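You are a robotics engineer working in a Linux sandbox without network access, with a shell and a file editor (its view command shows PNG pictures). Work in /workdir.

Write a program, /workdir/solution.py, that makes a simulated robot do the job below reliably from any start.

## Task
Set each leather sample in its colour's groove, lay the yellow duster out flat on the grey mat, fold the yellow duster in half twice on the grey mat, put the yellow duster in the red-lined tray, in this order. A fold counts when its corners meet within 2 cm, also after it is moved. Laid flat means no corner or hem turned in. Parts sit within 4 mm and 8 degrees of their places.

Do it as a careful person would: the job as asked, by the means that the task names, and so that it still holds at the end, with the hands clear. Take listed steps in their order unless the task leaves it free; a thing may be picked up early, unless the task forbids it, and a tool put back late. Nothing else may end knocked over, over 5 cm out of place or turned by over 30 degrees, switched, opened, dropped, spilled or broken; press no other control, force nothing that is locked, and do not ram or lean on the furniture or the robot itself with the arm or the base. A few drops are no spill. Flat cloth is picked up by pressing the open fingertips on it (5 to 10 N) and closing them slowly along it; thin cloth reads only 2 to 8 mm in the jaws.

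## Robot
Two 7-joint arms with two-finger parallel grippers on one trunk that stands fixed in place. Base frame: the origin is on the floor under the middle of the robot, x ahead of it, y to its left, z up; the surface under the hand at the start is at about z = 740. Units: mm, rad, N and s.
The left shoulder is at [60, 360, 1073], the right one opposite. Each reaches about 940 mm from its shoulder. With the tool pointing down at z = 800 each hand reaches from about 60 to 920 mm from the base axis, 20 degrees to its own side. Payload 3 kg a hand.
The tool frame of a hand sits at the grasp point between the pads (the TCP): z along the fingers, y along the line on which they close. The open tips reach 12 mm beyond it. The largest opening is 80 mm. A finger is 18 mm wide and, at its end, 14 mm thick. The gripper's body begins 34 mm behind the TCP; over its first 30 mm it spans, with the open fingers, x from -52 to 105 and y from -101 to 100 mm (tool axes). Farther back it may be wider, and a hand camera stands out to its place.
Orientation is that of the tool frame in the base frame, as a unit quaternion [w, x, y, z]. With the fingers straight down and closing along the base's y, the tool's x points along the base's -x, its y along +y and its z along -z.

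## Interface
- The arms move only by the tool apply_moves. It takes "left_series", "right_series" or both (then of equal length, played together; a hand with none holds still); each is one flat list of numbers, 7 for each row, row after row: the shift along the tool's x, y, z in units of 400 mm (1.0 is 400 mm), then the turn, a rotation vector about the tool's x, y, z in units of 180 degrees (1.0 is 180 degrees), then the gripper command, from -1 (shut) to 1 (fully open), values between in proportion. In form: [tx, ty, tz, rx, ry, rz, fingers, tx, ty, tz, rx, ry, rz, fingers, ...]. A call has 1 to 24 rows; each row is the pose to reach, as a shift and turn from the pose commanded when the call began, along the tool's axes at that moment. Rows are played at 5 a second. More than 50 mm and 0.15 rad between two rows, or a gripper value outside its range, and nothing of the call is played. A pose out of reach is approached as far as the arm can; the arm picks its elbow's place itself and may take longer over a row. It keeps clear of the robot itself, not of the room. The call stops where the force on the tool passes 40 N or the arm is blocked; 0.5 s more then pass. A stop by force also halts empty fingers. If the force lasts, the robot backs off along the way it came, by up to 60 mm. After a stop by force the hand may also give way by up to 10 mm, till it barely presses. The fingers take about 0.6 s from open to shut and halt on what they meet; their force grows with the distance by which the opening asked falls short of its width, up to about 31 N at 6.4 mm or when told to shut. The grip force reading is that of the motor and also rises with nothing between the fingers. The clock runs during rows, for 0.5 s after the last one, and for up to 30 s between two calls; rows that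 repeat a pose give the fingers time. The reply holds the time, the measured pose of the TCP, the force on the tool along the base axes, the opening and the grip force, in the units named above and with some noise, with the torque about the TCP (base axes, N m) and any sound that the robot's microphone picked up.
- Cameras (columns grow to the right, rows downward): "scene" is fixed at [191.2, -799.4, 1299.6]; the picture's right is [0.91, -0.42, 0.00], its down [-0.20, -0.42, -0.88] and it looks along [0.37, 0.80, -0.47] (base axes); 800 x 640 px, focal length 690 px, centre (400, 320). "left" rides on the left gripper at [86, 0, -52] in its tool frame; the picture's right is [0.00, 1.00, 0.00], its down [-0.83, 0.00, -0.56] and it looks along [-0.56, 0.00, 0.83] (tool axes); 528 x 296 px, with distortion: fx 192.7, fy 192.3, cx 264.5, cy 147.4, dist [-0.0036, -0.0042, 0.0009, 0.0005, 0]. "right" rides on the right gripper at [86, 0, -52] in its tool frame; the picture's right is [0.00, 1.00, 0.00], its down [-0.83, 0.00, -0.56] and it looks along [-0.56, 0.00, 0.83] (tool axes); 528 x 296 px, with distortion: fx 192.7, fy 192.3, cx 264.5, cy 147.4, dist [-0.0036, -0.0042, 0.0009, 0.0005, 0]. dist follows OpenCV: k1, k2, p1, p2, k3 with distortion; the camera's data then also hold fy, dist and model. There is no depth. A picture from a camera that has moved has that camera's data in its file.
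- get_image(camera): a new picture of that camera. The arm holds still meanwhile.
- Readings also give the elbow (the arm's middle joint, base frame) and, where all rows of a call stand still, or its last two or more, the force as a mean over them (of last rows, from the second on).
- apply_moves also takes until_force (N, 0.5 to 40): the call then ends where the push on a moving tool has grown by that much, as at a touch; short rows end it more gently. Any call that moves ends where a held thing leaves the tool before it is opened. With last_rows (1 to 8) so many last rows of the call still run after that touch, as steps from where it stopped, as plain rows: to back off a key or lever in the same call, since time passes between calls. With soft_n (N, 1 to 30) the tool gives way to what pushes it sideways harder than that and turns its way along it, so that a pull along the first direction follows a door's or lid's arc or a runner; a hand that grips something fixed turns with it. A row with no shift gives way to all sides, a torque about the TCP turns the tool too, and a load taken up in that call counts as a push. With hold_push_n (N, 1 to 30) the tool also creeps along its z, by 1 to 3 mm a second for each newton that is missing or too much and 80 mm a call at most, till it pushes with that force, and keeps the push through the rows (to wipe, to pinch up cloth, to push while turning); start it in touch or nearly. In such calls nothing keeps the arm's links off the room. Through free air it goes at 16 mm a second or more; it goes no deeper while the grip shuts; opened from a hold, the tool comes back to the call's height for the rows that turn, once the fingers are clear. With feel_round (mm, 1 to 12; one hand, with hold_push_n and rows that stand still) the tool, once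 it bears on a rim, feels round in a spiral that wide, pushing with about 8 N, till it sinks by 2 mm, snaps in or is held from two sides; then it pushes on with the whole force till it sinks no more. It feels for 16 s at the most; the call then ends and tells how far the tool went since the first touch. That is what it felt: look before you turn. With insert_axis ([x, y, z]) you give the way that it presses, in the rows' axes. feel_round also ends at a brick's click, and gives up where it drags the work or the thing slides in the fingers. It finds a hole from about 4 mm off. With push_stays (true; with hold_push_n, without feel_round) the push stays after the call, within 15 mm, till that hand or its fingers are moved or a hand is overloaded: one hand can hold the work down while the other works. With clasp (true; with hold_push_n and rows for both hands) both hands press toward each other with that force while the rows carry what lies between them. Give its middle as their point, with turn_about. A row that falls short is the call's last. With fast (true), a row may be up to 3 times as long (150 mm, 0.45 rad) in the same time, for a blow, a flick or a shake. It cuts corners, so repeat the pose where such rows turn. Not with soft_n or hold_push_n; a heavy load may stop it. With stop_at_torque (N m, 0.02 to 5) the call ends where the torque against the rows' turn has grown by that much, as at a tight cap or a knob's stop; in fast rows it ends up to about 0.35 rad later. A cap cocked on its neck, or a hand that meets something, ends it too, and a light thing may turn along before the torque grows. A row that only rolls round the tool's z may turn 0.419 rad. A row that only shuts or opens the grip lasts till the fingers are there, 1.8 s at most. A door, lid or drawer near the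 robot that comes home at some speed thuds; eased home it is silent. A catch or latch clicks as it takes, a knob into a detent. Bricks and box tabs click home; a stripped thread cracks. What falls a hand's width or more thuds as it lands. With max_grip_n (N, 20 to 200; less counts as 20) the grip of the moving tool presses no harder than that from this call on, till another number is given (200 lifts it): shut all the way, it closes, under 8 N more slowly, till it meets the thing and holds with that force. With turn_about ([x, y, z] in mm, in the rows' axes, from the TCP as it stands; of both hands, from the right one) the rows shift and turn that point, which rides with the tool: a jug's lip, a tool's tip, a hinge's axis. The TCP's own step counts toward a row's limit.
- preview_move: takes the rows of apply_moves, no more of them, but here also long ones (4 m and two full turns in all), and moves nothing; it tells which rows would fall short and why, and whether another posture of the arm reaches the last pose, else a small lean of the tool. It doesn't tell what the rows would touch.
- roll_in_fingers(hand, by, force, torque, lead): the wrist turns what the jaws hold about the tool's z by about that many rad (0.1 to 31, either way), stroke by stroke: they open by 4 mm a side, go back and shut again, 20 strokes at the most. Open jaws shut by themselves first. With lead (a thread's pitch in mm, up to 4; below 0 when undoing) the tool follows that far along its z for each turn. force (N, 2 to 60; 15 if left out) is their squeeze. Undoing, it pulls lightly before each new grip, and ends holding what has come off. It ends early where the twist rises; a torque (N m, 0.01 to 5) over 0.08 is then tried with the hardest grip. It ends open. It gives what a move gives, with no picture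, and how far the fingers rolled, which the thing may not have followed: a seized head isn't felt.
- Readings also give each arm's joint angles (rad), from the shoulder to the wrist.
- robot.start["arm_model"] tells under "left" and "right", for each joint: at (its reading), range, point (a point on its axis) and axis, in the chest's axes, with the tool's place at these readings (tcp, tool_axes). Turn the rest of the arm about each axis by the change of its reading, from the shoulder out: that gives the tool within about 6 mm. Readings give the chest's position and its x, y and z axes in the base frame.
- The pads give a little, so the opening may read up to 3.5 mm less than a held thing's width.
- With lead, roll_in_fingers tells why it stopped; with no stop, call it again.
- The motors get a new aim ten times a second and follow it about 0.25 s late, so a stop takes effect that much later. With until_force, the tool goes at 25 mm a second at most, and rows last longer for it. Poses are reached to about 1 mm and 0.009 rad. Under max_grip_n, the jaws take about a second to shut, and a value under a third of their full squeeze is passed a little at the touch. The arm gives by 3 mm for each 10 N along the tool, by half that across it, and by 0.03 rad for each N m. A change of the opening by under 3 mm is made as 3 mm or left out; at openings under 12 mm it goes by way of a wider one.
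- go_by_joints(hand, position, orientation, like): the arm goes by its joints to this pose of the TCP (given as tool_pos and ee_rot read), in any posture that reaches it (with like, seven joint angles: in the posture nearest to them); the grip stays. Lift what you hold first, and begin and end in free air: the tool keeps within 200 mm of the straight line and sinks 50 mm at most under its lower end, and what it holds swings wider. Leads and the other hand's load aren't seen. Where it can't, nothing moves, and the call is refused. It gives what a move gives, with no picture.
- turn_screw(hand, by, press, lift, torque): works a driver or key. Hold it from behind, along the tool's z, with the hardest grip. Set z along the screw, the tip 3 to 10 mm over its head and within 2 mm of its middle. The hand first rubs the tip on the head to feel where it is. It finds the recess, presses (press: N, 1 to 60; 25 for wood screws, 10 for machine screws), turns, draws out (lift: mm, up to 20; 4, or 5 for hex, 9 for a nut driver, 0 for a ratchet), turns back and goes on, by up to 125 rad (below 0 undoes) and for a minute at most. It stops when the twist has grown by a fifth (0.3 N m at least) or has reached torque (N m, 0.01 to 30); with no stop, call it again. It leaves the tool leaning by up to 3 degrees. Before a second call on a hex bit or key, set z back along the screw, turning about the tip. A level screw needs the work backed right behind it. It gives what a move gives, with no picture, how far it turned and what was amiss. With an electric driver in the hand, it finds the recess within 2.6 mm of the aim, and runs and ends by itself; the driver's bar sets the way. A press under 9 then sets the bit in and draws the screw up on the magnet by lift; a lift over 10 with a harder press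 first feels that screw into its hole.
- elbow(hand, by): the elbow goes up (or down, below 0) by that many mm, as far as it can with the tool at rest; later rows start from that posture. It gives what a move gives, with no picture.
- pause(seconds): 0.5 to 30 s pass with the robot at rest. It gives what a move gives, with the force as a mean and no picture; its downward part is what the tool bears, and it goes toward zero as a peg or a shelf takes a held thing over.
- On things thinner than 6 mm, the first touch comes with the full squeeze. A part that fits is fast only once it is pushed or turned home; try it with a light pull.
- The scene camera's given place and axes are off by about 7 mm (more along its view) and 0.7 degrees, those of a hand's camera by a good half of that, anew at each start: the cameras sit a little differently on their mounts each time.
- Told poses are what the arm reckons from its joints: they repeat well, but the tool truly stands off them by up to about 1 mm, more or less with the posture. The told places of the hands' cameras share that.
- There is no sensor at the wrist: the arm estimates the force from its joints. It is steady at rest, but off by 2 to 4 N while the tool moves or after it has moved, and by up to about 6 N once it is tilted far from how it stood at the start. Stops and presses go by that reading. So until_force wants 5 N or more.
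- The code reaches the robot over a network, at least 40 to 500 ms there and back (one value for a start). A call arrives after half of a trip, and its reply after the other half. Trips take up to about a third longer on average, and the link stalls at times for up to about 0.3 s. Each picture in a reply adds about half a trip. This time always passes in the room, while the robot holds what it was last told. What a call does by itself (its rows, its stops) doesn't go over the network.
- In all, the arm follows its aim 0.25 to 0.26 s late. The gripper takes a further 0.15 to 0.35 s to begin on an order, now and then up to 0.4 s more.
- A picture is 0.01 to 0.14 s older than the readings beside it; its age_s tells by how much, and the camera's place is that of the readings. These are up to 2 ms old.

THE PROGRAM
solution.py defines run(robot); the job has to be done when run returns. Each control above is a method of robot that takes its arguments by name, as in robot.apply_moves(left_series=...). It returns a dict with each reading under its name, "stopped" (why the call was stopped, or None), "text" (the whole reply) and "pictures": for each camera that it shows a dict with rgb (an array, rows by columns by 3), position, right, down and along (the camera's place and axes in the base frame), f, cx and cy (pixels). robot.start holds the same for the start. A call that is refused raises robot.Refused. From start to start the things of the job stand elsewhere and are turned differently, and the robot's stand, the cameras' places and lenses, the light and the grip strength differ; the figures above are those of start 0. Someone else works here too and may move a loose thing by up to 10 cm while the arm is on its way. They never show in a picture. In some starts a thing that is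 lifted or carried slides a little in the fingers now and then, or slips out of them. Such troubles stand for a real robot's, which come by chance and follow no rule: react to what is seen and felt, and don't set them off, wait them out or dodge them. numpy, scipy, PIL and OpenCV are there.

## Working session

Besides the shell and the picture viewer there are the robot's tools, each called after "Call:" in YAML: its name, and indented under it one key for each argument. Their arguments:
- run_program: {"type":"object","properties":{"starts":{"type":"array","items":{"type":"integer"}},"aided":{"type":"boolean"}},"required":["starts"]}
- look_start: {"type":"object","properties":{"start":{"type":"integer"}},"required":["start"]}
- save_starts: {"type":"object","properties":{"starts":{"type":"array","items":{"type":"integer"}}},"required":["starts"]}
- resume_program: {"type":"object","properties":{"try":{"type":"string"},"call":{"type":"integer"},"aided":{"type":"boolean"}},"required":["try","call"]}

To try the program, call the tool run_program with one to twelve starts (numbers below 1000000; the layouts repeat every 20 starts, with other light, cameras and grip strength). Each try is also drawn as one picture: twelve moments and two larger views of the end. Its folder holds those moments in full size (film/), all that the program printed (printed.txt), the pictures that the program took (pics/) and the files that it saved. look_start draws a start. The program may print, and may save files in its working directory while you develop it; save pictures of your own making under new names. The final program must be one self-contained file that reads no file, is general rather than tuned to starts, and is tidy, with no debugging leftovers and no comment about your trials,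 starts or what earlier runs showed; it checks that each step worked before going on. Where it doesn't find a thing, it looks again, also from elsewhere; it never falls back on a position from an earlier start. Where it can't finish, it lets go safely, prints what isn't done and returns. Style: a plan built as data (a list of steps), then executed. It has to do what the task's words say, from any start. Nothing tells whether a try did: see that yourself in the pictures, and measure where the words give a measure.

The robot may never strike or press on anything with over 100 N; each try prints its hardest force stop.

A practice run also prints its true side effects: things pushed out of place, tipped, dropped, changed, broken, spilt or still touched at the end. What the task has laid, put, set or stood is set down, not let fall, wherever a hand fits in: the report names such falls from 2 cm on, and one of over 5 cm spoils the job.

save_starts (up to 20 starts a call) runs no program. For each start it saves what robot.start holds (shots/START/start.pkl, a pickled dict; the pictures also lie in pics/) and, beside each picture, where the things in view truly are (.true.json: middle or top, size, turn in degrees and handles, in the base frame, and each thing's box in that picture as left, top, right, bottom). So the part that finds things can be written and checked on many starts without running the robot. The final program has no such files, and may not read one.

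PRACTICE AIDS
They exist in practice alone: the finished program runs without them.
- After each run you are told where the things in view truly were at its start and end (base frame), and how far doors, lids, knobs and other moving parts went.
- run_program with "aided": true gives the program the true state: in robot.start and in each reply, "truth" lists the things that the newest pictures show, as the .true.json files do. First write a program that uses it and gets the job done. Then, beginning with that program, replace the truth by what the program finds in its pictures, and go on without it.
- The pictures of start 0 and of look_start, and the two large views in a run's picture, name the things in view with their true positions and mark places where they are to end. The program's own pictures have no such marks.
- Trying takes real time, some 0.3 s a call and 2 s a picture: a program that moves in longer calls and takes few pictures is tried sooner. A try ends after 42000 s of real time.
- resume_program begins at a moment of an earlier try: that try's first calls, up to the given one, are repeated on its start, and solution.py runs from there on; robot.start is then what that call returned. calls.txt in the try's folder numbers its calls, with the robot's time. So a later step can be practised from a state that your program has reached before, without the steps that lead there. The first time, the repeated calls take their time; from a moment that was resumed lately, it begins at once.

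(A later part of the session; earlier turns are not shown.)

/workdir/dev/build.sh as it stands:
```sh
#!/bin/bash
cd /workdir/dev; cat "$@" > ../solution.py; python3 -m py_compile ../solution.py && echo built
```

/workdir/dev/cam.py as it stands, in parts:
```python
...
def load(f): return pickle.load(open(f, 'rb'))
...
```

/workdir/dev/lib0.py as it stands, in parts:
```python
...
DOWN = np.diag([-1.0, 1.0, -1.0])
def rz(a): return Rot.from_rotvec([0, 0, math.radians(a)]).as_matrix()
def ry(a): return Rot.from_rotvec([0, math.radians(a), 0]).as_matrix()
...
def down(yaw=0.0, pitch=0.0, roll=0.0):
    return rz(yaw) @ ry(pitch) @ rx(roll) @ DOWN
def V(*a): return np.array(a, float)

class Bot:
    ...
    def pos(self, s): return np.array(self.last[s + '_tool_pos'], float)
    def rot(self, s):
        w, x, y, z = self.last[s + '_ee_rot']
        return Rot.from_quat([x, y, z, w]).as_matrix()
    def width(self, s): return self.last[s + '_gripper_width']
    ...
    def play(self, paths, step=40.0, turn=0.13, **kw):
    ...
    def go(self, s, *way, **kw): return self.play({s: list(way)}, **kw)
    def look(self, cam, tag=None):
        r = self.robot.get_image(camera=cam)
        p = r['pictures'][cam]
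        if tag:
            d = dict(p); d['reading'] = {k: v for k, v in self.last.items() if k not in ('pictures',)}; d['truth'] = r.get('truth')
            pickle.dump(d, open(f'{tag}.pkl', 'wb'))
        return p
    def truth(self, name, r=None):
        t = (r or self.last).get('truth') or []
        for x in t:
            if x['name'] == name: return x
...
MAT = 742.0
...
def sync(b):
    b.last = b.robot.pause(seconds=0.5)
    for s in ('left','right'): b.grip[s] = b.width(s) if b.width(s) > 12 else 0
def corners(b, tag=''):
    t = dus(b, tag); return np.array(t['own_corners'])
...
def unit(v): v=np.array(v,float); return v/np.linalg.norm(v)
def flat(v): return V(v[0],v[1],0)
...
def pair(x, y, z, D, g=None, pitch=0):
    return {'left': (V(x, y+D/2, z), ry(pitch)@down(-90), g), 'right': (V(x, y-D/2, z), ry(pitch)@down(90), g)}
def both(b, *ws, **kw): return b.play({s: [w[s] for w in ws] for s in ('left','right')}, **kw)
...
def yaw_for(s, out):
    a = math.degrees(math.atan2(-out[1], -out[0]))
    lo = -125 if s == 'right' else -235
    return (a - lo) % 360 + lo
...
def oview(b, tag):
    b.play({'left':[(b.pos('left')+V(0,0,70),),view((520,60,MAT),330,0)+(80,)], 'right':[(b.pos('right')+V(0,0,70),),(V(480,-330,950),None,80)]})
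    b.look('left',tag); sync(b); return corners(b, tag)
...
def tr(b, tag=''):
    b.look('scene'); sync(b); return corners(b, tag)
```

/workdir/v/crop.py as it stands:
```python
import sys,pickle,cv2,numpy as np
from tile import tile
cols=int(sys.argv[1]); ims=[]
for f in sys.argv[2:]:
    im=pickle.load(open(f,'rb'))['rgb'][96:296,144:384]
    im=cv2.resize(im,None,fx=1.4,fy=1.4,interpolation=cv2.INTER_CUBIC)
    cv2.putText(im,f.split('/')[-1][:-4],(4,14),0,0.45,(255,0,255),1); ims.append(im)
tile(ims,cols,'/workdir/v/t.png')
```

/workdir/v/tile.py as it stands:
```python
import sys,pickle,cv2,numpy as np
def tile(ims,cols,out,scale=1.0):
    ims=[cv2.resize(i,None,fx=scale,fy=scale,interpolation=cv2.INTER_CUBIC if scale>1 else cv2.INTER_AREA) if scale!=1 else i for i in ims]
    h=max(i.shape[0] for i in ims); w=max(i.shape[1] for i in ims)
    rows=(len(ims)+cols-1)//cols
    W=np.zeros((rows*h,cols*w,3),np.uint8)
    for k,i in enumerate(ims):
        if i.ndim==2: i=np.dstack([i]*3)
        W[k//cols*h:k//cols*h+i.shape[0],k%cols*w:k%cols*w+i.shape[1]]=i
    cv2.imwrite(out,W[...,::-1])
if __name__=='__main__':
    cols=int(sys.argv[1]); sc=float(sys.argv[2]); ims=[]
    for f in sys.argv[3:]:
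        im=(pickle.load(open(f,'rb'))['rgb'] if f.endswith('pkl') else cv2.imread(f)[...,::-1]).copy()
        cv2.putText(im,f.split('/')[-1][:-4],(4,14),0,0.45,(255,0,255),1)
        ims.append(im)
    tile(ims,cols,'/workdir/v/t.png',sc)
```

View /workdir/v/t.png

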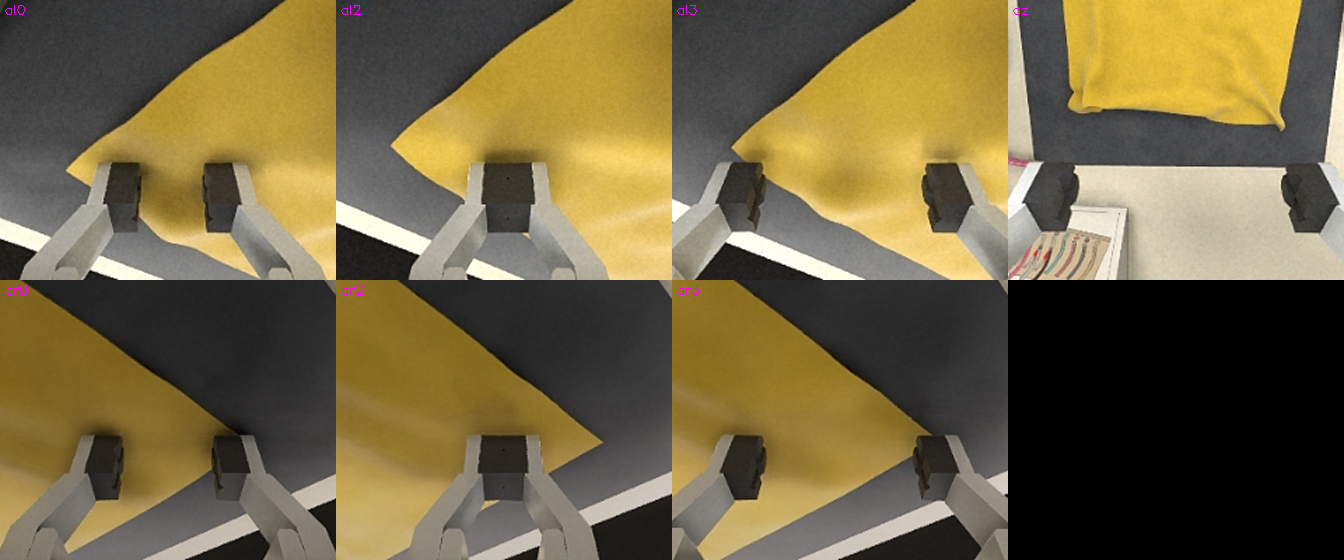

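```bash
cd /workdir/runs; grep -H -A1 "STOPPED\|passed its limit" */printed.txt | cut -c1-260 | head -50; ls 016_start0; python3 - <<'EOF'
import pickle
d=pickle.load(open('016_start0/al0.pkl','rb')); print(d['reading']['text'][:900])
EOF
```

```text
003_start0/printed.txt:STOPPED stopped in row 7 (left hand): the force on the tool changed by as much as was asked; the commanded pose now lies on the row's line, as far along as the tool got
003_start0/printed.txt-touch t 5.5 stop stopped in row 7 (left hand): the force on the tool changed by as much as was asked; the commanded pose now lies on the row's line, as far along as the tool got 
--
005_start0/printed.txt:STOPPED stopped in row 3 (right hand): the force on the tool changed by as much as was asked; the commanded pose now lies on the row's line, as far along as the tool got
005_start0/printed.txt-pinched t 50.5 stop None 
--
006_start0/printed.txt:STOPPED stopped in row 3 (left hand): the force on the tool changed by as much as was asked; the commanded pose now lies on the row's line, as far along as the tool got
006_start0/printed.txt-pinched t 81.6 stop None 
--
007_start0/printed.txt:STOPPED stopped in row 2 (right hand): the force on the tool passed its limit at 61 N (the readings are from after the stop); the commanded pose is now the measured one
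007_start0/printed.txt-pinched 111.7 ([589.4, 67.2, 755.6], 0.0, 24.4, [0.9, 0.0, 1.9]) ([419.0, -88.6, 755.5], 7.7, 24.7, [-1.7, 1.2, -0.1])
--
008_start0/printed.txt:STOPPED stopped in row 2 (right hand): the force on the tool passed its limit at 61 N (the readings are from after the stop); the commanded pose is now the measured one
008_start0/printed.txt-left touch [589.5  66.5 761.1] [ 2.4  0.1 -0.1] [ 1.4 -0.2 -1.5]
--
010_start0/printed.txt:STOPPED stopped in row 3 (left hand): the force on the tool passed its limit at 56 N (the readings are from after the stop); the commanded pose is now the measured one
010_start0/printed.txt-g0 (20, 10, 40, 7, 0) 136.9 [385.5 191.3 755.8] [0.2 0.6 1. ] w 1.9 4.9
--
010_start0/printed.txt:STOPPED stopped in row 2 (right hand): the force on the tool passed its limit at 78 N (the readings are from after the stop); the commanded pose is now the measured one
010_start0/printed.txt-g1 (20, 26, 36, 7, 0) 146.2 [386.5 -58.4 755.6] [-1.4 -1.2  2.1] w 17.0 0.1
--
011_start0/printed.txt:STOPPED stopped in row 3 (right hand): the force on the tool passed its limit at 59 N (the readings are from after the stop); the commanded pose is now the measured one
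011_start0/printed.txt-h01 mode 1 a 65 touch 755.4 dt 3.6 755.9 [-1.7 -1.  -0.6] w 2.1 19.0 -> 2.1 18.7
--
011_start0/printed.txt:STOPPED stopped in row 3 (left hand): the force on the tool passed its limit at 50 N (the readings are from after the stop); the commanded pose is now the measured one
011_start0/printed.txt-h05 mode 1 a 65 touch 755.4 dt 3.8 755.6 [0.4 0.8 1.1] w 2.2 18.6 -> 2.2 18.7
011_start0/printed.txt:STOPPED stopped in row 3 (left hand): the force on the tool passed its limit at 82 N (the readings are from after the stop); the commanded pose is now the measured one
011_start0/printed.txt-h06 mode 2 a 105 touch 755.4 dt 3.1 756.2 [ 0.2 -0.4  1.6] w 1.8 31.3 -> 1.8 30.8
--
011_start0/printed.txt:STOPPED stopped in row 3 (left hand): the force on the tool passed its limit at 62 N (the readings are from after the stop); the commanded pose is now the measured one
011_start0/printed.txt-h08 mode 1 a 120 touch 755.3 dt 3.4 755.3 [-0.4 -1.2  1.4] w 2.2 18.7 -> 2.2 18.8
--
012_start0/printed.txt:STOPPED 143.7 ['run:164', 'scoop:156', 'go:67'] stopped in row 1 (right hand): the force on the tool passed its limit at 44 N (the reading
012_start0/printed.txt-right shut [380.5 -65.1 755.5] [-2.7  0.5  1.7] 10.9 0.0
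--
016_start0/printed.txt:STOPPED 137.4 ['run:214', 'nip1:200', 'go:67'] stopped in row 5 (left hand): the force on the tool passed its limit at 83 N (the readings
016_start0/printed.txt-a left touch 755.9 tq 0.18 w 23.4
016_start0/printed.txt:STOPPED 142.1 ['run:214', 'nip1:200', 'go:67'] stopped in row 2 (right hand): the force on the tool passed its limit at 46 N (the reading
016_start0/printed.txt-a right touch 755.9 tq 0.07 w 35.7
a_s1.pkl
al0.pkl
al2.pkl
al3.pkl
ar0.pkl
ar2.pkl
ar3.pkl
az.pkl
calls.txt
film
film.png
pics
printed.txt
solution.py
time_s: 137.4
left_tool_pos: [403.4, 181.3, 756.2]
left_ee_rot: [-0.002, 0.93, 0.367, -0.001]
left_ft_force: [-0.2, 0.4, -0.1]
left_torque: [0.06, 0.18, -0.01]
left_gripper_width: 23.4
left_grasp_force: 0.2
left_joint angles: [0.103, 0.384, 0.227, 2.663, -0.679, 0.138, -1.4]
left_elbow: [249.8, 322.0, 1335.9]
right_tool_pos: [419.2, -200.4, 850.3]
right_ee_rot: [0.001, 0.925, -0.381, -0.003]
right_ft_force: [-2.7, -0.3, -0.5]
right_torque: [0.16, -0.44, 0.15]
right_gripper_width: 80.0
right_grasp_force: 0.1
right_joint angles: [-0.593, 0.052, 0.986, 2.745, -0.108, 0.374, -1.866]
right_elbow: [150.0, -337.0, 1386.1]
left joints allow a turn about the tool's z of: [2.618, -4.887]
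chest position: [-0.0, 0.0, 1073.0]
chest axes: [[1.0, 0.0, 0.0], [0.0, 1.0, 0.0], [0.0, 0.0, 1.0]]
stops so far: 1, the hardest at 83 N
stopped in row 5 (left hand): the force on the tool passed its limit at 83 N
```

```bash
cd /workdir; cat >> dev/lib0.py <<'EOF'
def nip1(b, s, P, out, o=44, press=1.0, z=MAT, rise_at=20, tag=None, drift=None, rise=8, tilt=0, dw=4.0):
    R = rz(yaw_for(s, out)) @ ry(tilt) @ DOWN; p = flat(P) - flat(R[:,2])*12
    b.go(s, (V(*b.pos(s)[:2], max(b.pos(s)[2], z + 45)),), (p + V(0,0,z+45), R, o), (p + V(0,0,z+24),))
    b.go(s, (p + V(0,0,z+7), R), until_force=5, step=4); q = b.pos(s) - V(0,0,press); zt=b.pos(s)[2]
    ws = list(np.arange(o, 0, -dw)[1:]) + [0, 0]
    dr = V(0,0,0) if drift is None else drift
    rows = [(q + dr*(o-w)/2 + R[:,0]*0.6*(-1)**i*(drift is None) + V(0,0,max(0,(rise_at-w)/rise_at*rise)), R, w) for i,w in enumerate(ws)]
    ok = b.go(s, *rows)
    if tag: b.look(s, tag+s[0]+'0')
    print(tag, s, 'touch', zt, 'w', b.width(s))
    return ok and 0.7 < b.width(s) < 9
def sides(c): return np.round([np.linalg.norm((c[i]-c[i-1])[:2]) for i in range(4)])
EOF
cat > dev/e14.py <<'EOF'
def run(robot):
    b = Bot(robot); sync(b); t0=time.time()
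    b.look('left'); sync(b); c = corners(b)
    e = unit(flat(c[3]-c[2])); n = V(e[1],-e[0],0)
    b.play({'left':[(V(420,260,850),down(-90))], 'right':[(V(420,-200,850),down(90))]})
    for s,i,d in (('left',3,e),('right',2,-e)):
        for k in range(3):
            if nip1(b,s,c[i]-16*d+15*n,d,50,tag='a',drift=0.8*n): break
            b.go(s,(b.pos(s)+V(0,0,30),None,44)); c=tr(b)
    D=np.linalg.norm(b.pos('left')-b.pos('right'))-2; print(D)
    def pr(x,z,g=None,D=D): return pair(x,60,z,D,g)
    both(b,pr(430,830),pr(520,960),pr(680,1045),step=30); corners(b)
    both(b,pr(690,1025),pr(450,785),pr(395,764),step=25); corners(b)
    both(b,pr(395,764,30),pr(395,764,60)); b.look('left','al3'); b.look('right','ar3'); corners(b)
    c=oview(b,'az'); print(sides(c), b.last['time_s'])
    # fold 1
    o=np.argsort(c[:,1]); Rm=c[o[:2]].mean(0); Lm=c[o[2:]].mean(0); e=unit(flat(Lm-Rm))
    b.play({'left':[(V(520,260,850),down(-90))], 'right':[(V(520,-200,850),down(90))]})
    for s,P,d in (('left',Lm,e),('right',Rm,-e)):
        if not nip1(b,s,P-18*d,d,66,tag='b'): return
    corners(b)
    D=np.linalg.norm(b.pos('left')-b.pos('right'))-2; print(D)
    def pr(x,z,g=None,D=D): return pair(x,60,z,D,g)
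    x=b.pos('left')[0]
    both(b,pr(x,880),pr(440,880),step=20); b.look('scene','b_s1'); corners(b)
    both(b,pr(450,865),pr(540,778),pr(575,764),step=15); corners(b)
    both(b,pr(575,764,30),pr(575,764,50)); b.look('left','bl3'); b.look('right','br3'); corners(b)
    c=oview(b,'bz'); print(sides(c), b.last['time_s'])
    print(time.time()-t0)
EOF
dev/build.sh lib0.py e14.py
```

```text
built
```

Call:
resume_program:
  try: "009_start0"
  call: 69
  aided: true

```text
start 0: the program ran to its end; ended at 193 s after 38 calls; force stops 0; side effects: none; picture: runs/017_start0/film.png
truly, at the start (base frame, mm): grooved sample board middle [410.0, -253.0, 746.0], turned -92.0 degrees; tan leather sample middle [680.0, -247.0, 745.0], turned -104.0 degrees; black leather sample middle [544.0, -278.0, 745.0], turned -98.0 degrees; red leather sample middle [678.0, -319.0, 745.0], turned 60.0 degrees; teal leather sample middle [543.0, -163.0, 745.0], turned -90.0 degrees; brown studded leather sample middle [561.0, -335.0, 745.0], turned -89.0 degrees; silver glitter leather sample middle [559.0, -234.0, 745.0], turned -80.0 degrees; pink glitter leather sample middle [698.0, -171.0, 746.0], turned 162.0 degrees; yellow duster middle [708.0, 388.0, 757.0], its own corners [[816.0, 420.0, 741.0], [794.0, 338.0, 748.0], [585.0, 387.0, 741.0], [716.0, 471.0, 742.0]], 27% lying open; grey mat top [517.0, 60.0, 742.0], turned 90.0 degrees; cloth tray top [435.0, 366.0, 744.0], turned -92.0 degrees; sample leaflet middle [863.0, -224.0, 873.0], turned -92.0 degrees; red-lined tray middle [435.0, 366.0, 752.0], turned -92.0 degrees; blue-lined tray middle [682.0, -505.0, 750.0], turned -90.0 degrees; folded teal t-shirt middle [473.0, -502.0, 771.0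], turned -89.0 degrees
truly, at the end (base frame, mm): grooved sample board middle [410.0, -253.0, 746.0], turned -92.0 degrees; tan leather sample middle [680.0, -247.0, 745.0], turned -104.0 degrees; black leather sample middle [544.0, -278.0, 745.0], turned -98.0 degrees; red leather sample middle [678.0, -319.0, 745.0], turned 60.0 degrees; teal leather sample middle [543.0, -164.0, 745.0], turned -91.0 degrees; brown studded leather sample middle [561.0, -335.0, 745.0], turned -89.0 degrees; silver glitter leather sample middle [559.0, -234.0, 745.0], turned -80.0 degrees; pink glitter leather sample middle [698.0, -171.0, 746.0], turned 162.0 degrees; yellow duster middle [523.0, 64.0, 749.0], its own corners [[487.0, 213.0, 745.0], [507.0, -62.0, 749.0], [461.0, -85.0, 743.0], [464.0, 200.0, 743.0]], 44% lying open; grey mat top [517.0, 60.0, 742.0], turned 90.0 degrees; cloth tray top [435.0, 366.0, 744.0], turned -92.0 degrees; folded teal t-shirt middle [473.0, -502.0, 771.0], turned -89.0 degrees; folded teal t-shirt middle [476.0, -498.0, 750.0], turned -91.0 degrees; blue-lined tray middle [682.0, -505.0, 750.0], turned -90.0 degrees; sample leaflet middle [863.0, -224.0, 873.0], turned -92.0 degrees; red-lined tray middle [435.0, 366.0, 752.0], turned -92.0 degrees
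 T ([[658.0, 192.0, 745.0], [618.0, -69.0, 743.0], [366.0, -83.0, 743.0], [376.0, 211.0, 743.0]], 0.88, 762.0)
a left touch 755.5 w 2.7
a right touch 756.0 w 1.8
260.22543736258694
 T ([[704.0, 209.0, 782.0], [690.0, -69.0, 787.0], [672.0, -70.0, 1020.0], [679.0, 196.0, 1032.0]], 0.19, 1047.0)
 T ([[650.0, 212.0, 743.0], [644.0, -79.0, 743.0], [384.0, -69.0, 743.0], [395.0, 196.0, 750.0]], 0.9, 765.0)
 T ([[650.0, 212.0, 743.0], [643.0, -79.0, 743.0], [383.0, -70.0, 743.0], [375.0, 206.0, 743.0]], 0.92, 770.0)
az T ([[650.0, 212.0, 743.0], [643.0, -79.0, 743.0], [383.0, -70.0, 743.0], [375.0, 206.0, 743.0]], 0.92, 770.0)
[275. 291. 260. 276.] 160.5
b left touch 755.6 w 2.6
b right touch 755.9 w 2.6
 T ([[614.0, 219.0, 743.0], [613.0, -72.0, 743.0], [381.0, -77.0, 743.0], [387.0, 214.0, 743.0]], 0.8, 766.0)
245.00008097164664
 T ([[456.0, 210.0, 774.0], [435.0, -78.0, 770.0], [454.0, -85.0, 743.0], [455.0, 204.0, 745.0]], 0.13, 884.0)
 T ([[521.0, 207.0, 757.0], [507.0, -61.0, 749.0], [461.0, -84.0, 743.0], [464.0, 200.0, 742.0]], 0.42, 775.0)
 T ([[487.0, 212.0, 746.0], [507.0, -62.0, 749.0], [461.0, -85.0, 743.0], [464.0, 200.0, 743.0]], 0.43, 774.0)
bz T ([[487.0, 213.0, 745.0], [507.0, -62.0, 749.0], [461.0, -85.0, 743.0], [464.0, 200.0, 743.0]], 0.44, 775.0)
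[ 26. 276.  51. 285.] 193.2
131.94977045059204
```

```bash
cd /workdir/v; R=../runs/017_start0; python3 crop.py 4 $(ls $R/{al0,al3,ar3,az,bl0,br0,bl3,bz}.pkl 2>/dev/null); tail -1 $R/calls.txt
```

```text
107 193.2 s pause
```

View /workdir/v/t.png

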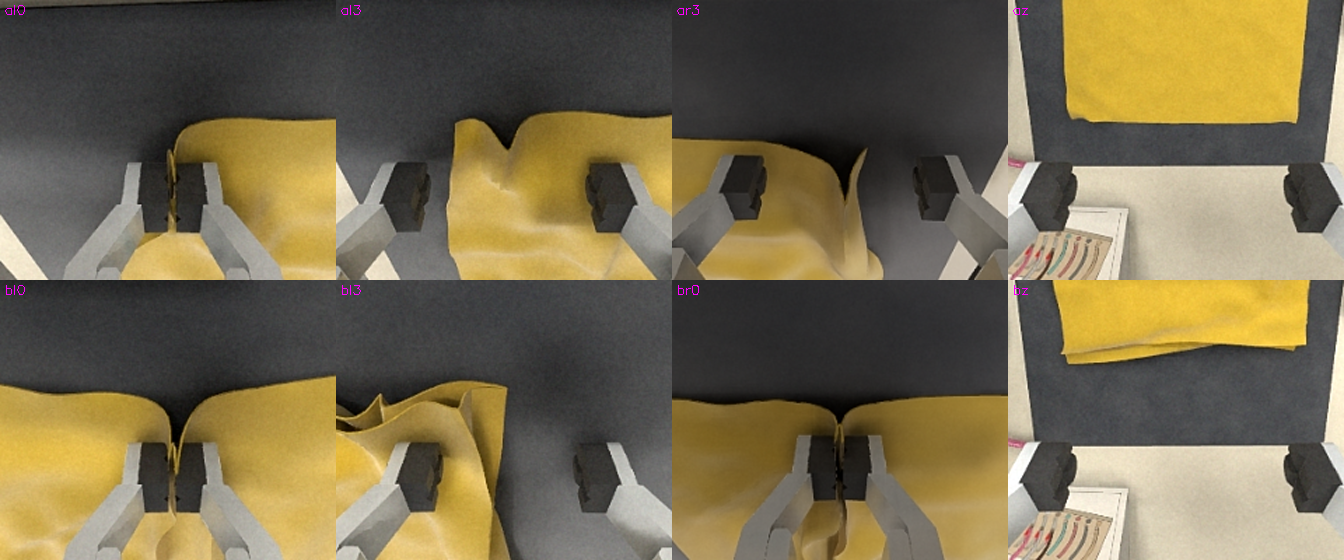

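```bash
cd /workdir/v; R=../runs/017_start0; python3 - <<'EOF'
import pickle,cv2,sys
from tile import tile
R='../runs/017_start0/'
L=lambda f:pickle.load(open(R+f+'.pkl','rb'))['rgb']
s=L('b_s1')[200:440,180:500]
ims=[cv2.resize(s,(528,396)),cv2.resize(L('az')[:200,130:400],(528,396)),cv2.resize(L('bz')[:200,130:400],(528,396)),L('bl3'),L('br3'),L('al3')]
tile(ims,3,'t.png')
EOF
```

```text
(no output)
```

View /workdir/v/t.png

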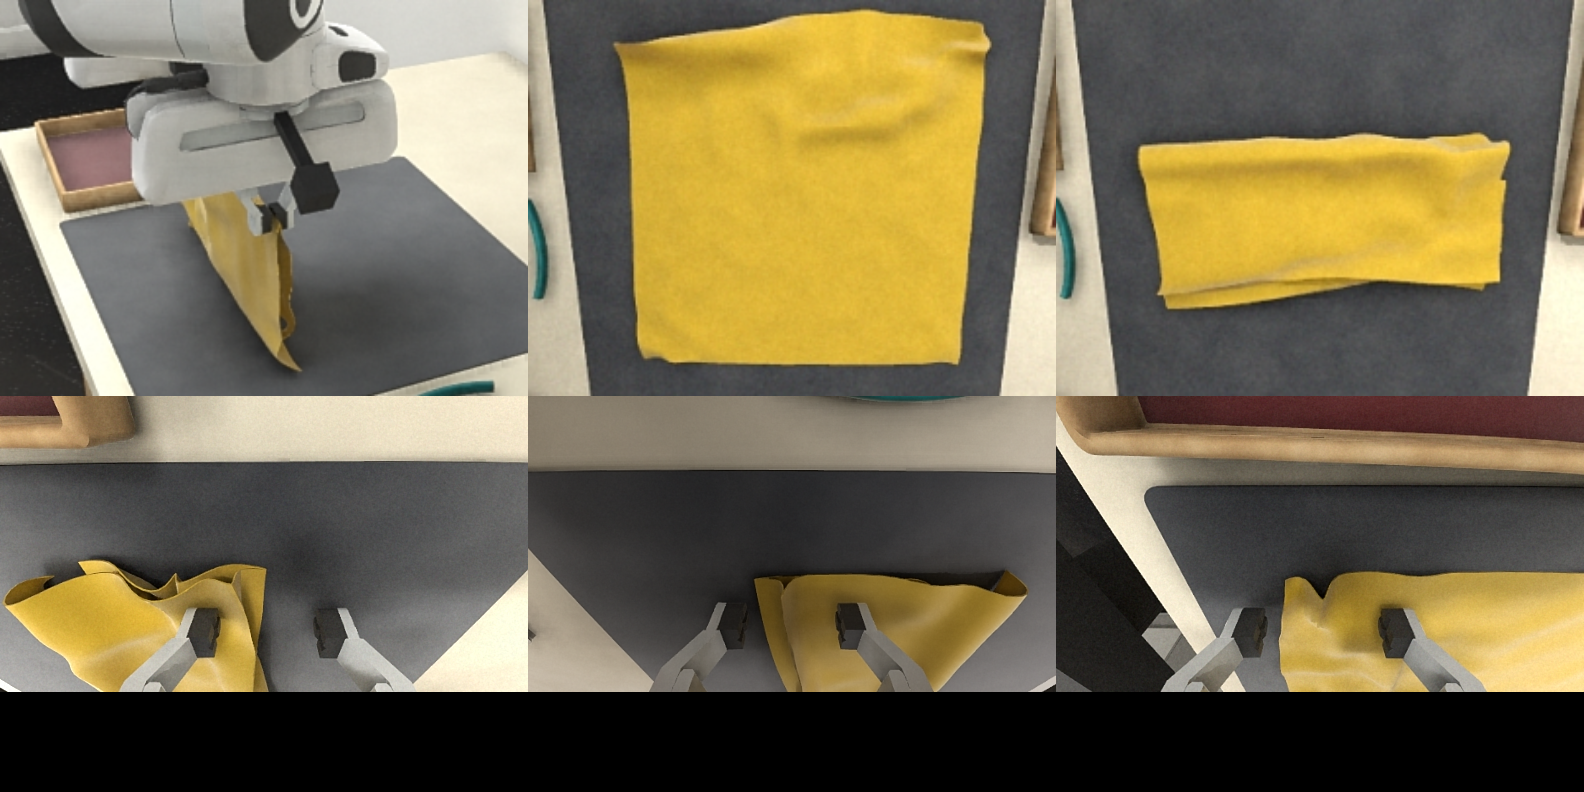

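```bash
cd /workdir; grep -n "160.5" runs/017_start0/calls.txt; cat >> dev/lib0.py <<'EOF'
def spread(b, s, to, z=MAT, press=1.0, drift=None, first=12):
    p=b.pos(s); R=b.rot(s)
    b.go(s,(V(p[0],p[1],z+22),R,first))
    b.go(s,(V(p[0],p[1],z+7),R), until_force=5, step=4); q=b.pos(s)-V(0,0,press); zt=b.pos(s)[2]
    dr = V(0,0,0) if drift is None else drift
    ws=np.linspace(first,to,9)[1:]
    b.go(s,*[(q+dr*(i+1)/8+R[:,0]*0.6*(-1)**i,R,w) for i,w in enumerate(ws)],(q+dr+R[:,0]*0.6,),(q+dr-R[:,0]*0.6,),(q+dr+V(0,0,25),))
    return zt
def tc(b): 
    t=b.truth('yellow duster'); return np.array(t['own_corners']), t['top_z'], t['lies_open']
def nip1(b, s, P, out, o=44, press=1.0, z=MAT, rise_at=20, tag=None, drift=None, rise=8, tilt=0, dw=4.0, hover=45):
    R = rz(yaw_for(s, out)) @ ry(tilt) @ DOWN; p = flat(P) - flat(R[:,2])*12
    b.go(s, (V(*b.pos(s)[:2], max(b.pos(s)[2], z + hover)),), (p + V(0,0,z+hover), R, o), (p + V(0,0,z+24),))
    b.go(s, (p + V(0,0,z+7), R), until_force=5, step=4); q = b.pos(s) - V(0,0,press); b.zt=b.pos(s)[2]
    ws = list(np.arange(o, 0, -dw)[1:]) + [0, 0]
    dr = V(0,0,0) if drift is None else drift
    rows = [(q + dr*(o-w)/2 + R[:,0]*0.6*(-1)**i*(drift is None) + V(0,0,max(0,(rise_at-w)/rise_at*rise)), R, w) for i,w in enumerate(ws)]
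    ok = b.go(s, *rows)
    if tag: b.look(s, tag+s[0]+'0')
    return ok and 0.7 < b.width(s) < 9
EOF
cat > dev/e15.py <<'EOF'
def run(robot):
    b = Bot(robot); sync(b); t0=time.time(); rng=np.random.default_rng(1)
    b.look('left'); sync(b)
    b.play({'left':[(V(520,260,850),down(-90))], 'right':[(V(520,-200,850),down(90))]})
    for k in range(25):
        s=('left','right')[k%2]; o=(44,52,60,68,78)[k%5]
        c,_,_=tc(b); i,j=(0,3) if s=='left' else (1,2)
        d=unit(flat(c[j]-c[i])); out=V(d[1],-d[0],0)*(1 if s=='left' else -1)
        a=148+rng.uniform(-45,25); P=c[i]+a*d-18*out
        ok=nip1(b,s,P,out,o,tag='p%02d'%k,hover=35); w=b.width(s)
        c2,top,_=tc(b)
        zt=spread(b,s,min(80,o+12)); c3,top3,op=tc(b)
        print(k,s[0],'o',o,'a %.0f'%a,'zt',b.zt,'w',w,'far moved %.0f near %.0f'%((c2[i]-c[i])@d,-(c2[j]-c[j])@d),'top',top,'| zt',zt,'len %.0f'%np.linalg.norm(c3[i]-c3[j]),'top',top3,op)
    oview(b,'z'); print(time.time()-t0)
EOF
dev/build.sh lib0.py e15.py
```

```text
89:89 160.5 s pause
built
```

Call:
resume_program:
  try: "017_start0"
  call: 89
  aided: true

```text
start 0: the program ran to its end; ended at 499 s after 182 calls; force stops 0; side effects: none; picture: runs/018_start0/film.png
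truly, at the start (base frame, mm): grooved sample board middle [410.0, -253.0, 746.0], turned -92.0 degrees; tan leather sample middle [680.0, -247.0, 745.0], turned -104.0 degrees; black leather sample middle [544.0, -278.0, 745.0], turned -98.0 degrees; red leather sample middle [678.0, -319.0, 745.0], turned 60.0 degrees; teal leather sample middle [543.0, -163.0, 745.0], turned -90.0 degrees; brown studded leather sample middle [561.0, -335.0, 745.0], turned -89.0 degrees; silver glitter leather sample middle [559.0, -234.0, 745.0], turned -80.0 degrees; pink glitter leather sample middle [698.0, -171.0, 746.0], turned 162.0 degrees; yellow duster middle [708.0, 388.0, 757.0], its own corners [[816.0, 420.0, 741.0], [794.0, 338.0, 748.0], [585.0, 387.0, 741.0], [716.0, 471.0, 742.0]], 27% lying open; grey mat top [517.0, 60.0, 742.0], turned 90.0 degrees; cloth tray top [435.0, 366.0, 744.0], turned -92.0 degrees; sample leaflet middle [863.0, -224.0, 873.0], turned -92.0 degrees; red-lined tray middle [435.0, 366.0, 752.0], turned -92.0 degrees; blue-lined tray middle [682.0, -505.0, 750.0], turned -90.0 degrees; folded teal t-shirt middle [473.0, -502.0, 771.0], turned -89.0 degrees
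truly, at the end (base frame, mm): grooved sample board middle [410.0, -253.0, 746.0], turned -92.0 degrees; tan leather sample middle [680.0, -247.0, 745.0], turned -104.0 degrees; black leather sample middle [544.0, -278.0, 745.0], turned -98.0 degrees; red leather sample middle [678.0, -319.0, 745.0], turned 60.0 degrees; teal leather sample middle [543.0, -164.0, 745.0], turned -91.0 degrees; brown studded leather sample middle [561.0, -335.0, 745.0], turned -89.0 degrees; silver glitter leather sample middle [559.0, -234.0, 745.0], turned -80.0 degrees; pink glitter leather sample middle [698.0, -171.0, 746.0], turned 162.0 degrees; yellow duster middle [488.0, 51.0, 746.0], its own corners [[570.0, 219.0, 747.0], [628.0, -64.0, 743.0], [394.0, -114.0, 743.0], [344.0, 159.0, 743.0]], 79% lying open; grey mat top [517.0, 60.0, 742.0], turned 90.0 degrees; cloth tray top [435.0, 366.0, 744.0], turned -92.0 degrees; folded teal t-shirt middle [473.0, -502.0, 771.0], turned -89.0 degrees; folded teal t-shirt middle [476.0, -498.0, 750.0], turned -91.0 degrees; blue-lined tray middle [682.0, -505.0, 750.0], turned -90.0 degrees; sample leaflet middle [863.0, -224.0, 873.0], turned -92.0 degrees; red-lined tray middle [435.0, 366.0, 752.0], turned -92.0 degrees
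0 l o 44 a 139 zt 755.5 w 1.9 far moved 21 near -1 top 770.0 | zt 755.7 len 265 top 770.0 0.9
1 r o 52 a 170 zt 755.7 w 1.9 far moved 18 near -7 top 764.0 | zt 755.7 len 265 top 756.0 0.92
2 l o 60 a 113 zt 755.4 w 1.9 far moved 30 near 7 top 764.0 | zt 755.3 len 253 top 768.0 0.9
3 r o 68 a 169 zt 755.7 w 9.0 far moved 25 near 22 top 770.0 | zt 756.7 len 263 top 765.0 0.89
4 l o 78 a 125 zt 755.5 w 2.2 far moved 32 near 21 top 779.0 | zt 755.8 len 236 top 769.0 0.86
5 r o 44 a 133 zt 755.6 w 1.9 far moved 2 near 13 top 767.0 | zt 755.6 len 269 top 767.0 0.86
6 l o 52 a 161 zt 755.7 w 2.2 far moved 6 near -6 top 767.0 | zt 756.0 len 250 top 764.0 0.86
7 r o 60 a 132 zt 755.4 w 2.1 far moved 20 near 8 top 766.0 | zt 755.6 len 251 top 766.0 0.85
8 l o 68 a 141 zt 755.6 w 2.6 far moved 10 near 22 top 763.0 | zt 755.3 len 241 top 763.0 0.85
9 r o 78 a 105 zt 755.8 w 3.0 far moved 25 near 30 top 766.0 | zt 755.7 len 243 top 767.0 0.85
10 l o 44 a 156 zt 755.4 w 1.9 far moved 1 near 13 top 765.0 | zt 755.3 len 258 top 765.0 0.84
11 r o 52 a 141 zt 755.6 w 1.9 far moved 13 near -0 top 764.0 | zt 755.9 len 235 top 763.0 0.84
12 l o 60 a 126 zt 755.1 w 2.9 far moved 12 near 8 top 765.0 | zt 755.5 len 251 top 761.0 0.83
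13 r o 68 a 158 zt 755.7 w 3.2 far moved 19 near 36 top 771.0 | zt 755.5 len 234 top 765.0 0.83
14 l o 78 a 124 zt 755.4 w 1.9 far moved 23 near 19 top 776.0 | zt 755.5 len 232 top 767.0 0.8
15 r o 44 a 135 zt 755.7 w 2.4 far moved -1 near 6 top 765.0 | zt 755.6 len 247 top 764.0 0.82
16 l o 52 a 112 zt 755.5 w 7.4 far moved 23 near -1 top 773.0 | zt 755.4 len 223 top 768.0 0.8
17 r o 60 a 131 zt 755.8 w 2.2 far moved 0 near 17 top 769.0 | zt 755.8 len 246 top 762.0 0.8
18 l o 68 a 117 zt 755.3 w 2.2 far moved 16 near -2 top 775.0 | zt 755.7 len 234 top 768.0 0.8
19 r o 78 a 121 zt 755.9 w 2.4 far moved 32 near 27 top 771.0 | zt 756.4 len 223 top 763.0 0.79
20 l o 44 a 156 zt 765.2 w 0.0 far moved 0 near 1 top 763.0 | zt 755.5 len 256 top 764.0 0.8
21 r o 52 a 123 zt 756.0 w 2.6 far moved 0 near 15 top 769.0 | zt 755.6 len 222 top 759.0 0.8
22 l o 60 a 137 zt 755.4 w 1.9 far moved 19 near 0 top 763.0 | zt 755.3 len 254 top 759.0 0.8
23 r o 68 a 172 zt 755.7 w 2.9 far moved -5 near 39 top 767.0 | zt 755.8 len 226 top 759.0 0.82
24 l o 78 a 170 zt 755.8 w 2.6 far moved 27 near 48 top 777.0 | zt 755.4 len 234 top 771.0 0.79
z T ([[570.0, 219.0, 747.0], [628.0, -64.0, 743.0], [394.0, -114.0, 743.0], [344.0, 159.0, 743.0]], 0.79, 771.0)
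700.5573697090149
```

```bash
cd /workdir/v; R=../runs/018_start0; python3 - <<'EOF'
import pickle,cv2,glob
from tile import tile
ims=[]
for f in sorted(glob.glob('../runs/018_start0/p*.pkl')):
    im=cv2.resize(pickle.load(open(f,'rb'))['rgb'][150:296,194:334],None,fx=1.3,fy=1.3); cv2.putText(im,f[-9:-5],(4,14),0,0.45,(255,0,255),1); ims.append(im)
tile(ims[:15],5,'t.png')
EOF
```

```text
(no output)
```

View /workdir/v/t.png

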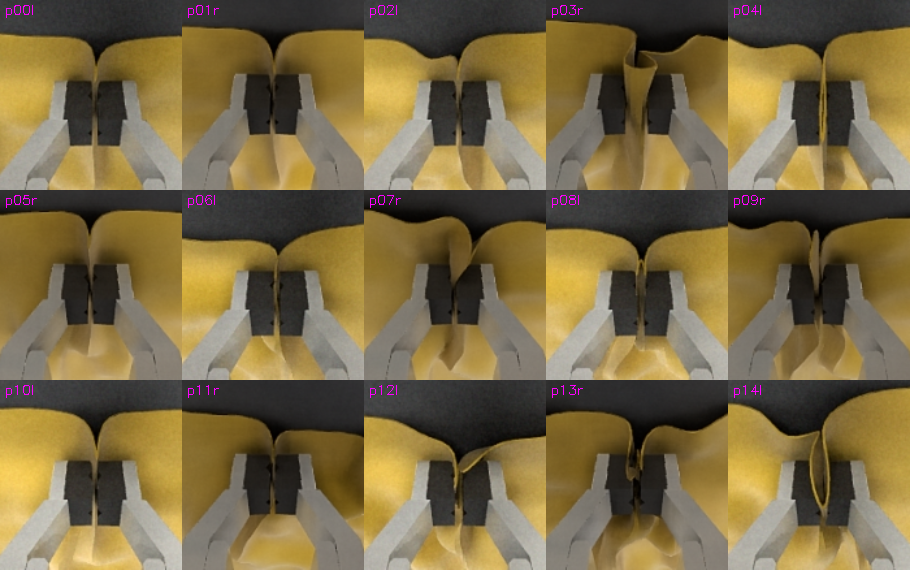

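```bash
cd /workdir; cat >> dev/lib0.py <<'EOF'
def touch(b, s, p, R, z):
    for k in range(4):
        b.go(s, (V(p[0],p[1],z+7), R), until_force=5, step=4)
        if b.pos(s)[2] < z+18: break
    return b.pos(s)
def nip1(b, s, P, out, o=44, press=1.0, z=MAT, rise_at=20, tag=None, drift=None, rise=8, tilt=0, dw=4.0, hover=45):
    R = rz(yaw_for(s, out)) @ ry(tilt) @ DOWN; p = flat(P) - flat(R[:,2])*12
    b.go(s, (V(*b.pos(s)[:2], max(b.pos(s)[2], z + hover)),), (p + V(0,0,z+hover), R, o), (p + V(0,0,z+24),))
    q = touch(b,s,p,R,z) - V(0,0,press); b.zt=b.pos(s)[2]
    ws = list(np.arange(o, 0, -dw)[1:]) + [0, 0]
    dr = V(0,0,0) if drift is None else drift
    rows = [(q + dr*(o-w)/2 + R[:,0]*0.6*(-1)**i*(drift is None) + V(0,0,max(0,(rise_at-w)/rise_at*rise)), R, w) for i,w in enumerate(ws)]
    ok = b.go(s, *rows)
    if tag: b.look(s, tag+s[0]+'0')
    return ok and 0.7 < b.width(s) < 10
def lay_round(b, c, i, j, tag, C=V(517,60,0), inset=36, extra=20):
    # i: left corner, j: right corner
    e = unit(flat(c[i]-c[j])); n = V(e[1],-e[0],0); n *= np.sign(n@(c.mean(0)-c[i]))
    for s,k,d in (('left',i,e),('right',j,-e)):
        if not nip1(b,s,c[k]-18*d+inset*n,d,44,tag=tag): print('MISS',s,b.width(s)); return False
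    D=min(np.linalg.norm(b.pos('left')-b.pos('right'))+3,258); u=-np.sign(n[0])
    def pr(x,z,g=None,D=D): return pair(C[0]+u*x,C[1],z,D,g)
    end=148-inset-22-extra
    both(b,pr(70,830),pr(-20,950),pr(end-290,1020),step=30); print(tag,'hang',tc(b))
    both(b,pr(end-20,782),pr(end+12,776),step=22)
    both(b,pr(end+4,764),pr(end+4,764,12),step=6)
    for s in ('left','right'): b.look(s,tag+s[0]+'1')
    Q={s:touch(b,s,b.pos(s),b.rot(s),MAT)-V(0,0,1) for s in ('left','right')}
    R={s:b.rot(s) for s in Q}; sg={'left':1,'right':-1}
    b.play({s:[(Q[s]+V(u*(22+extra)*f,sg[s]*4*f,0),R[s],12+44*f) for f in np.linspace(0,1,12)[1:]]+[(Q[s]+V(u*(23+extra),sg[s]*4,0),),(Q[s]+V(u*(24+extra),sg[s]*4,0),),(Q[s]+V(u*(24+extra),sg[s]*4,25),)] for s in Q})
    for s in ('left','right'): b.look(s,tag+s[0]+'2')
    c,top,op=tc(b); print(tag,c.tolist(),sides(c),top,op,b.last['time_s']); return True
EOF
cat > dev/e16.py <<'EOF'
def run(robot):
    b = Bot(robot); sync(b); t0=time.time()
    b.look('left'); sync(b)
    b.play({'left':[(V(520,260,850),down(-90))], 'right':[(V(520,-200,850),down(90))]})
    for k in range(4):
        c,_,_=tc(b)
        if not lay_round(b,c,*((0,1),(3,2))[k%2],'r%d'%k): break
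    oview(b,'z'); print(time.time()-t0)
EOF
dev/build.sh lib0.py e16.py; python3 - <<'EOF'
import json,glob,numpy as np,math
for S in range(20):
    T={}
    for f in glob.glob(f'shots/{S}/pics/*.true.json'):
        d=json.load(open(f)); d=d if isinstance(d,list) else d.get('things',d)
        for t in d: T[t['name']]=t
    P=lambda n:np.array(T[n].get('middle',T[n].get('top')))
    m=P('grey mat'); 
    def box(n,l,w):
        a=math.radians(T[n]['turn_deg'] if 'turn_deg' in T[n] else T[n]['turn']); R=np.array([[math.cos(a),-math.sin(a)],[math.sin(a),math.cos(a)]])
        return (P(n)-m)[:2]+np.array([[l,w],[l,-w],[-l,w],[-l,-w]])/2@R.T
    if S==0: print(T['yellow duster'])
    try:
        B=box('grooved sample board',196,128); k=B[np.argsort(-B[:,1])[:2]]; k=k[np.argsort(k[:,0])]
        R=box('red-lined tray',200,200); r=R[np.argsort(R[:,1])[:2]]; r=r[np.argsort(r[:,0])]
        print(S,m[:2],'board',k.round().tolist(),'tray',r.round().tolist())
    except KeyError as e: print(S,e)
EOF
```

```text
built
{'name': 'yellow duster', 'centre': [708.0, 388.0, 757.0], 'corners': [[576.0, 340.0, 755.0], [794.0, 338.0, 748.0], [816.0, 420.0, 741.0], [640.0, 451.0, 753.0]], 'top_z': 804.0, 'own_corners': [[816.0, 420.0, 741.0], [794.0, 338.0, 748.0], [585.0, 387.0, 741.0], [716.0, 471.0, 742.0]], 'lies_open': 0.27, 'box': [319, 120, 388, 213]}
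0 'turn'
1 'turn'
2 'turn'
3 'turn'
4 'turn'
5 'turn'
6 'turn'
7 'turn'
8 'turn'
9 'turn'
10 'turn'
11 'turn'
12 'turn'
13 'turn'
14 'turn'
15 'turn'
16 'turn'
17 'turn'
18 'turn'
19 'turn'
```

Call:
resume_program:
  try: "017_start0"
  call: 89
  aided: true

```text
start 0: the program ran to its end; ended at 305 s after 79 calls; force stops 1, the hardest at 47 N; side effects: none; picture: runs/019_start0/film.png
truly, at the start (base frame, mm): grooved sample board middle [410.0, -253.0, 746.0], turned -92.0 degrees; tan leather sample middle [680.0, -247.0, 745.0], turned -104.0 degrees; black leather sample middle [544.0, -278.0, 745.0], turned -98.0 degrees; red leather sample middle [678.0, -319.0, 745.0], turned 60.0 degrees; teal leather sample middle [543.0, -163.0, 745.0], turned -90.0 degrees; brown studded leather sample middle [561.0, -335.0, 745.0], turned -89.0 degrees; silver glitter leather sample middle [559.0, -234.0, 745.0], turned -80.0 degrees; pink glitter leather sample middle [698.0, -171.0, 746.0], turned 162.0 degrees; yellow duster middle [708.0, 388.0, 757.0], its own corners [[816.0, 420.0, 741.0], [794.0, 338.0, 748.0], [585.0, 387.0, 741.0], [716.0, 471.0, 742.0]], 27% lying open; grey mat top [517.0, 60.0, 742.0], turned 90.0 degrees; cloth tray top [435.0, 366.0, 744.0], turned -92.0 degrees; sample leaflet middle [863.0, -224.0, 873.0], turned -92.0 degrees; red-lined tray middle [435.0, 366.0, 752.0], turned -92.0 degrees; blue-lined tray middle [682.0, -505.0, 750.0], turned -90.0 degrees; folded teal t-shirt middle [473.0, -502.0, 771.0], turned -89.0 degrees
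truly, at the end (base frame, mm): grooved sample board middle [410.0, -253.0, 746.0], turned -92.0 degrees; tan leather sample middle [680.0, -247.0, 745.0], turned -104.0 degrees; black leather sample middle [544.0, -278.0, 745.0], turned -98.0 degrees; red leather sample middle [678.0, -319.0, 745.0], turned 60.0 degrees; teal leather sample middle [543.0, -164.0, 745.0], turned -91.0 degrees; brown studded leather sample middle [561.0, -335.0, 745.0], turned -89.0 degrees; silver glitter leather sample middle [559.0, -234.0, 745.0], turned -80.0 degrees; pink glitter leather sample middle [698.0, -171.0, 746.0], turned 162.0 degrees; yellow duster middle [510.0, 56.0, 744.0], its own corners [[665.0, 194.0, 743.0], [640.0, -102.0, 743.0], [378.0, -85.0, 743.0], [408.0, 201.0, 743.0]], 91% lying open; grey mat top [517.0, 60.0, 742.0], turned 90.0 degrees; cloth tray top [435.0, 366.0, 744.0], turned -92.0 degrees; folded teal t-shirt middle [473.0, -502.0, 771.0], turned -89.0 degrees; folded teal t-shirt middle [476.0, -498.0, 750.0], turned -91.0 degrees; blue-lined tray middle [682.0, -505.0, 750.0], turned -90.0 degrees; sample leaflet middle [863.0, -224.0, 873.0], turned -92.0 degrees; red-lined tray middle [435.0, 366.0, 752.0], turned -92.0 degrees
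r0 hang (array([[306., 208., 993.],
       [301., -86., 975.],
       [279., -98., 769.],
       [269., 190., 757.]]), 1020.0, 0.16)
r0 [[641.0, 198.0, 744.0], [647.0, -89.0, 743.0], [381.0, -99.0, 743.0], [371.0, 189.0, 743.0]] [270. 287. 266. 288.] 768.0 0.91 197.4
r1 hang (array([[745., 216., 775.],
       [725., -68., 775.],
       [718., -71., 984.],
       [731., 209., 996.]]), 1023.0, 0.11)
r1 [[659.0, 200.0, 744.0], [641.0, -93.0, 743.0], [377.0, -77.0, 743.0], [369.0, 213.0, 743.0]] [290. 294. 264. 290.] 756.0 0.96 229.5
r2 hang (array([[ 304.,  208.,  994.],
       [ 290.,  -83.,  979.],
       [ 279., -101.,  773.],
       [ 278.,  191.,  759.]]), 1021.0, 0.15)
r2 [[662.0, 206.0, 745.0], [612.0, -86.0, 743.0], [380.0, -100.0, 743.0], [369.0, 192.0, 743.0]] [293. 296. 232. 292.] 768.0 0.92 262.3
STOPPED 266.6 ['nip1:246', 'touch:240', 'go:67'] stopped in row 5 (left hand): the force on the tool passed its limit at 47 N (the readings
r3 hang (array([[757., 201., 757.],
       [743., -89., 783.],
       [740., -82., 978.],
       [734., 207., 994.]]), 1021.0, 0.14)
r3 [[665.0, 194.0, 743.0], [640.0, -102.0, 743.0], [378.0, -85.0, 743.0], [408.0, 201.0, 743.0]] [257. 297. 263. 288.] 757.0 0.91 298.7
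z T ([[665.0, 194.0, 743.0], [640.0, -102.0, 743.0], [378.0, -85.0, 743.0], [408.0, 201.0, 743.0]], 0.91, 757.0)
339.72725677490234
```

```bash
cd /workdir/v; R=../runs/019_start0; python3 crop.py 4 $(ls $R/r{0,1}{l,r}{1,2}.pkl 2>/dev/null); python3 - <<'EOF'
import cv2
a=cv2.imread('t.png'); cv2.imwrite('t.png',cv2.resize(a,None,fx=.8,fy=.8,interpolation=cv2.INTER_AREA))
EOF
```

```text
(no output)
```

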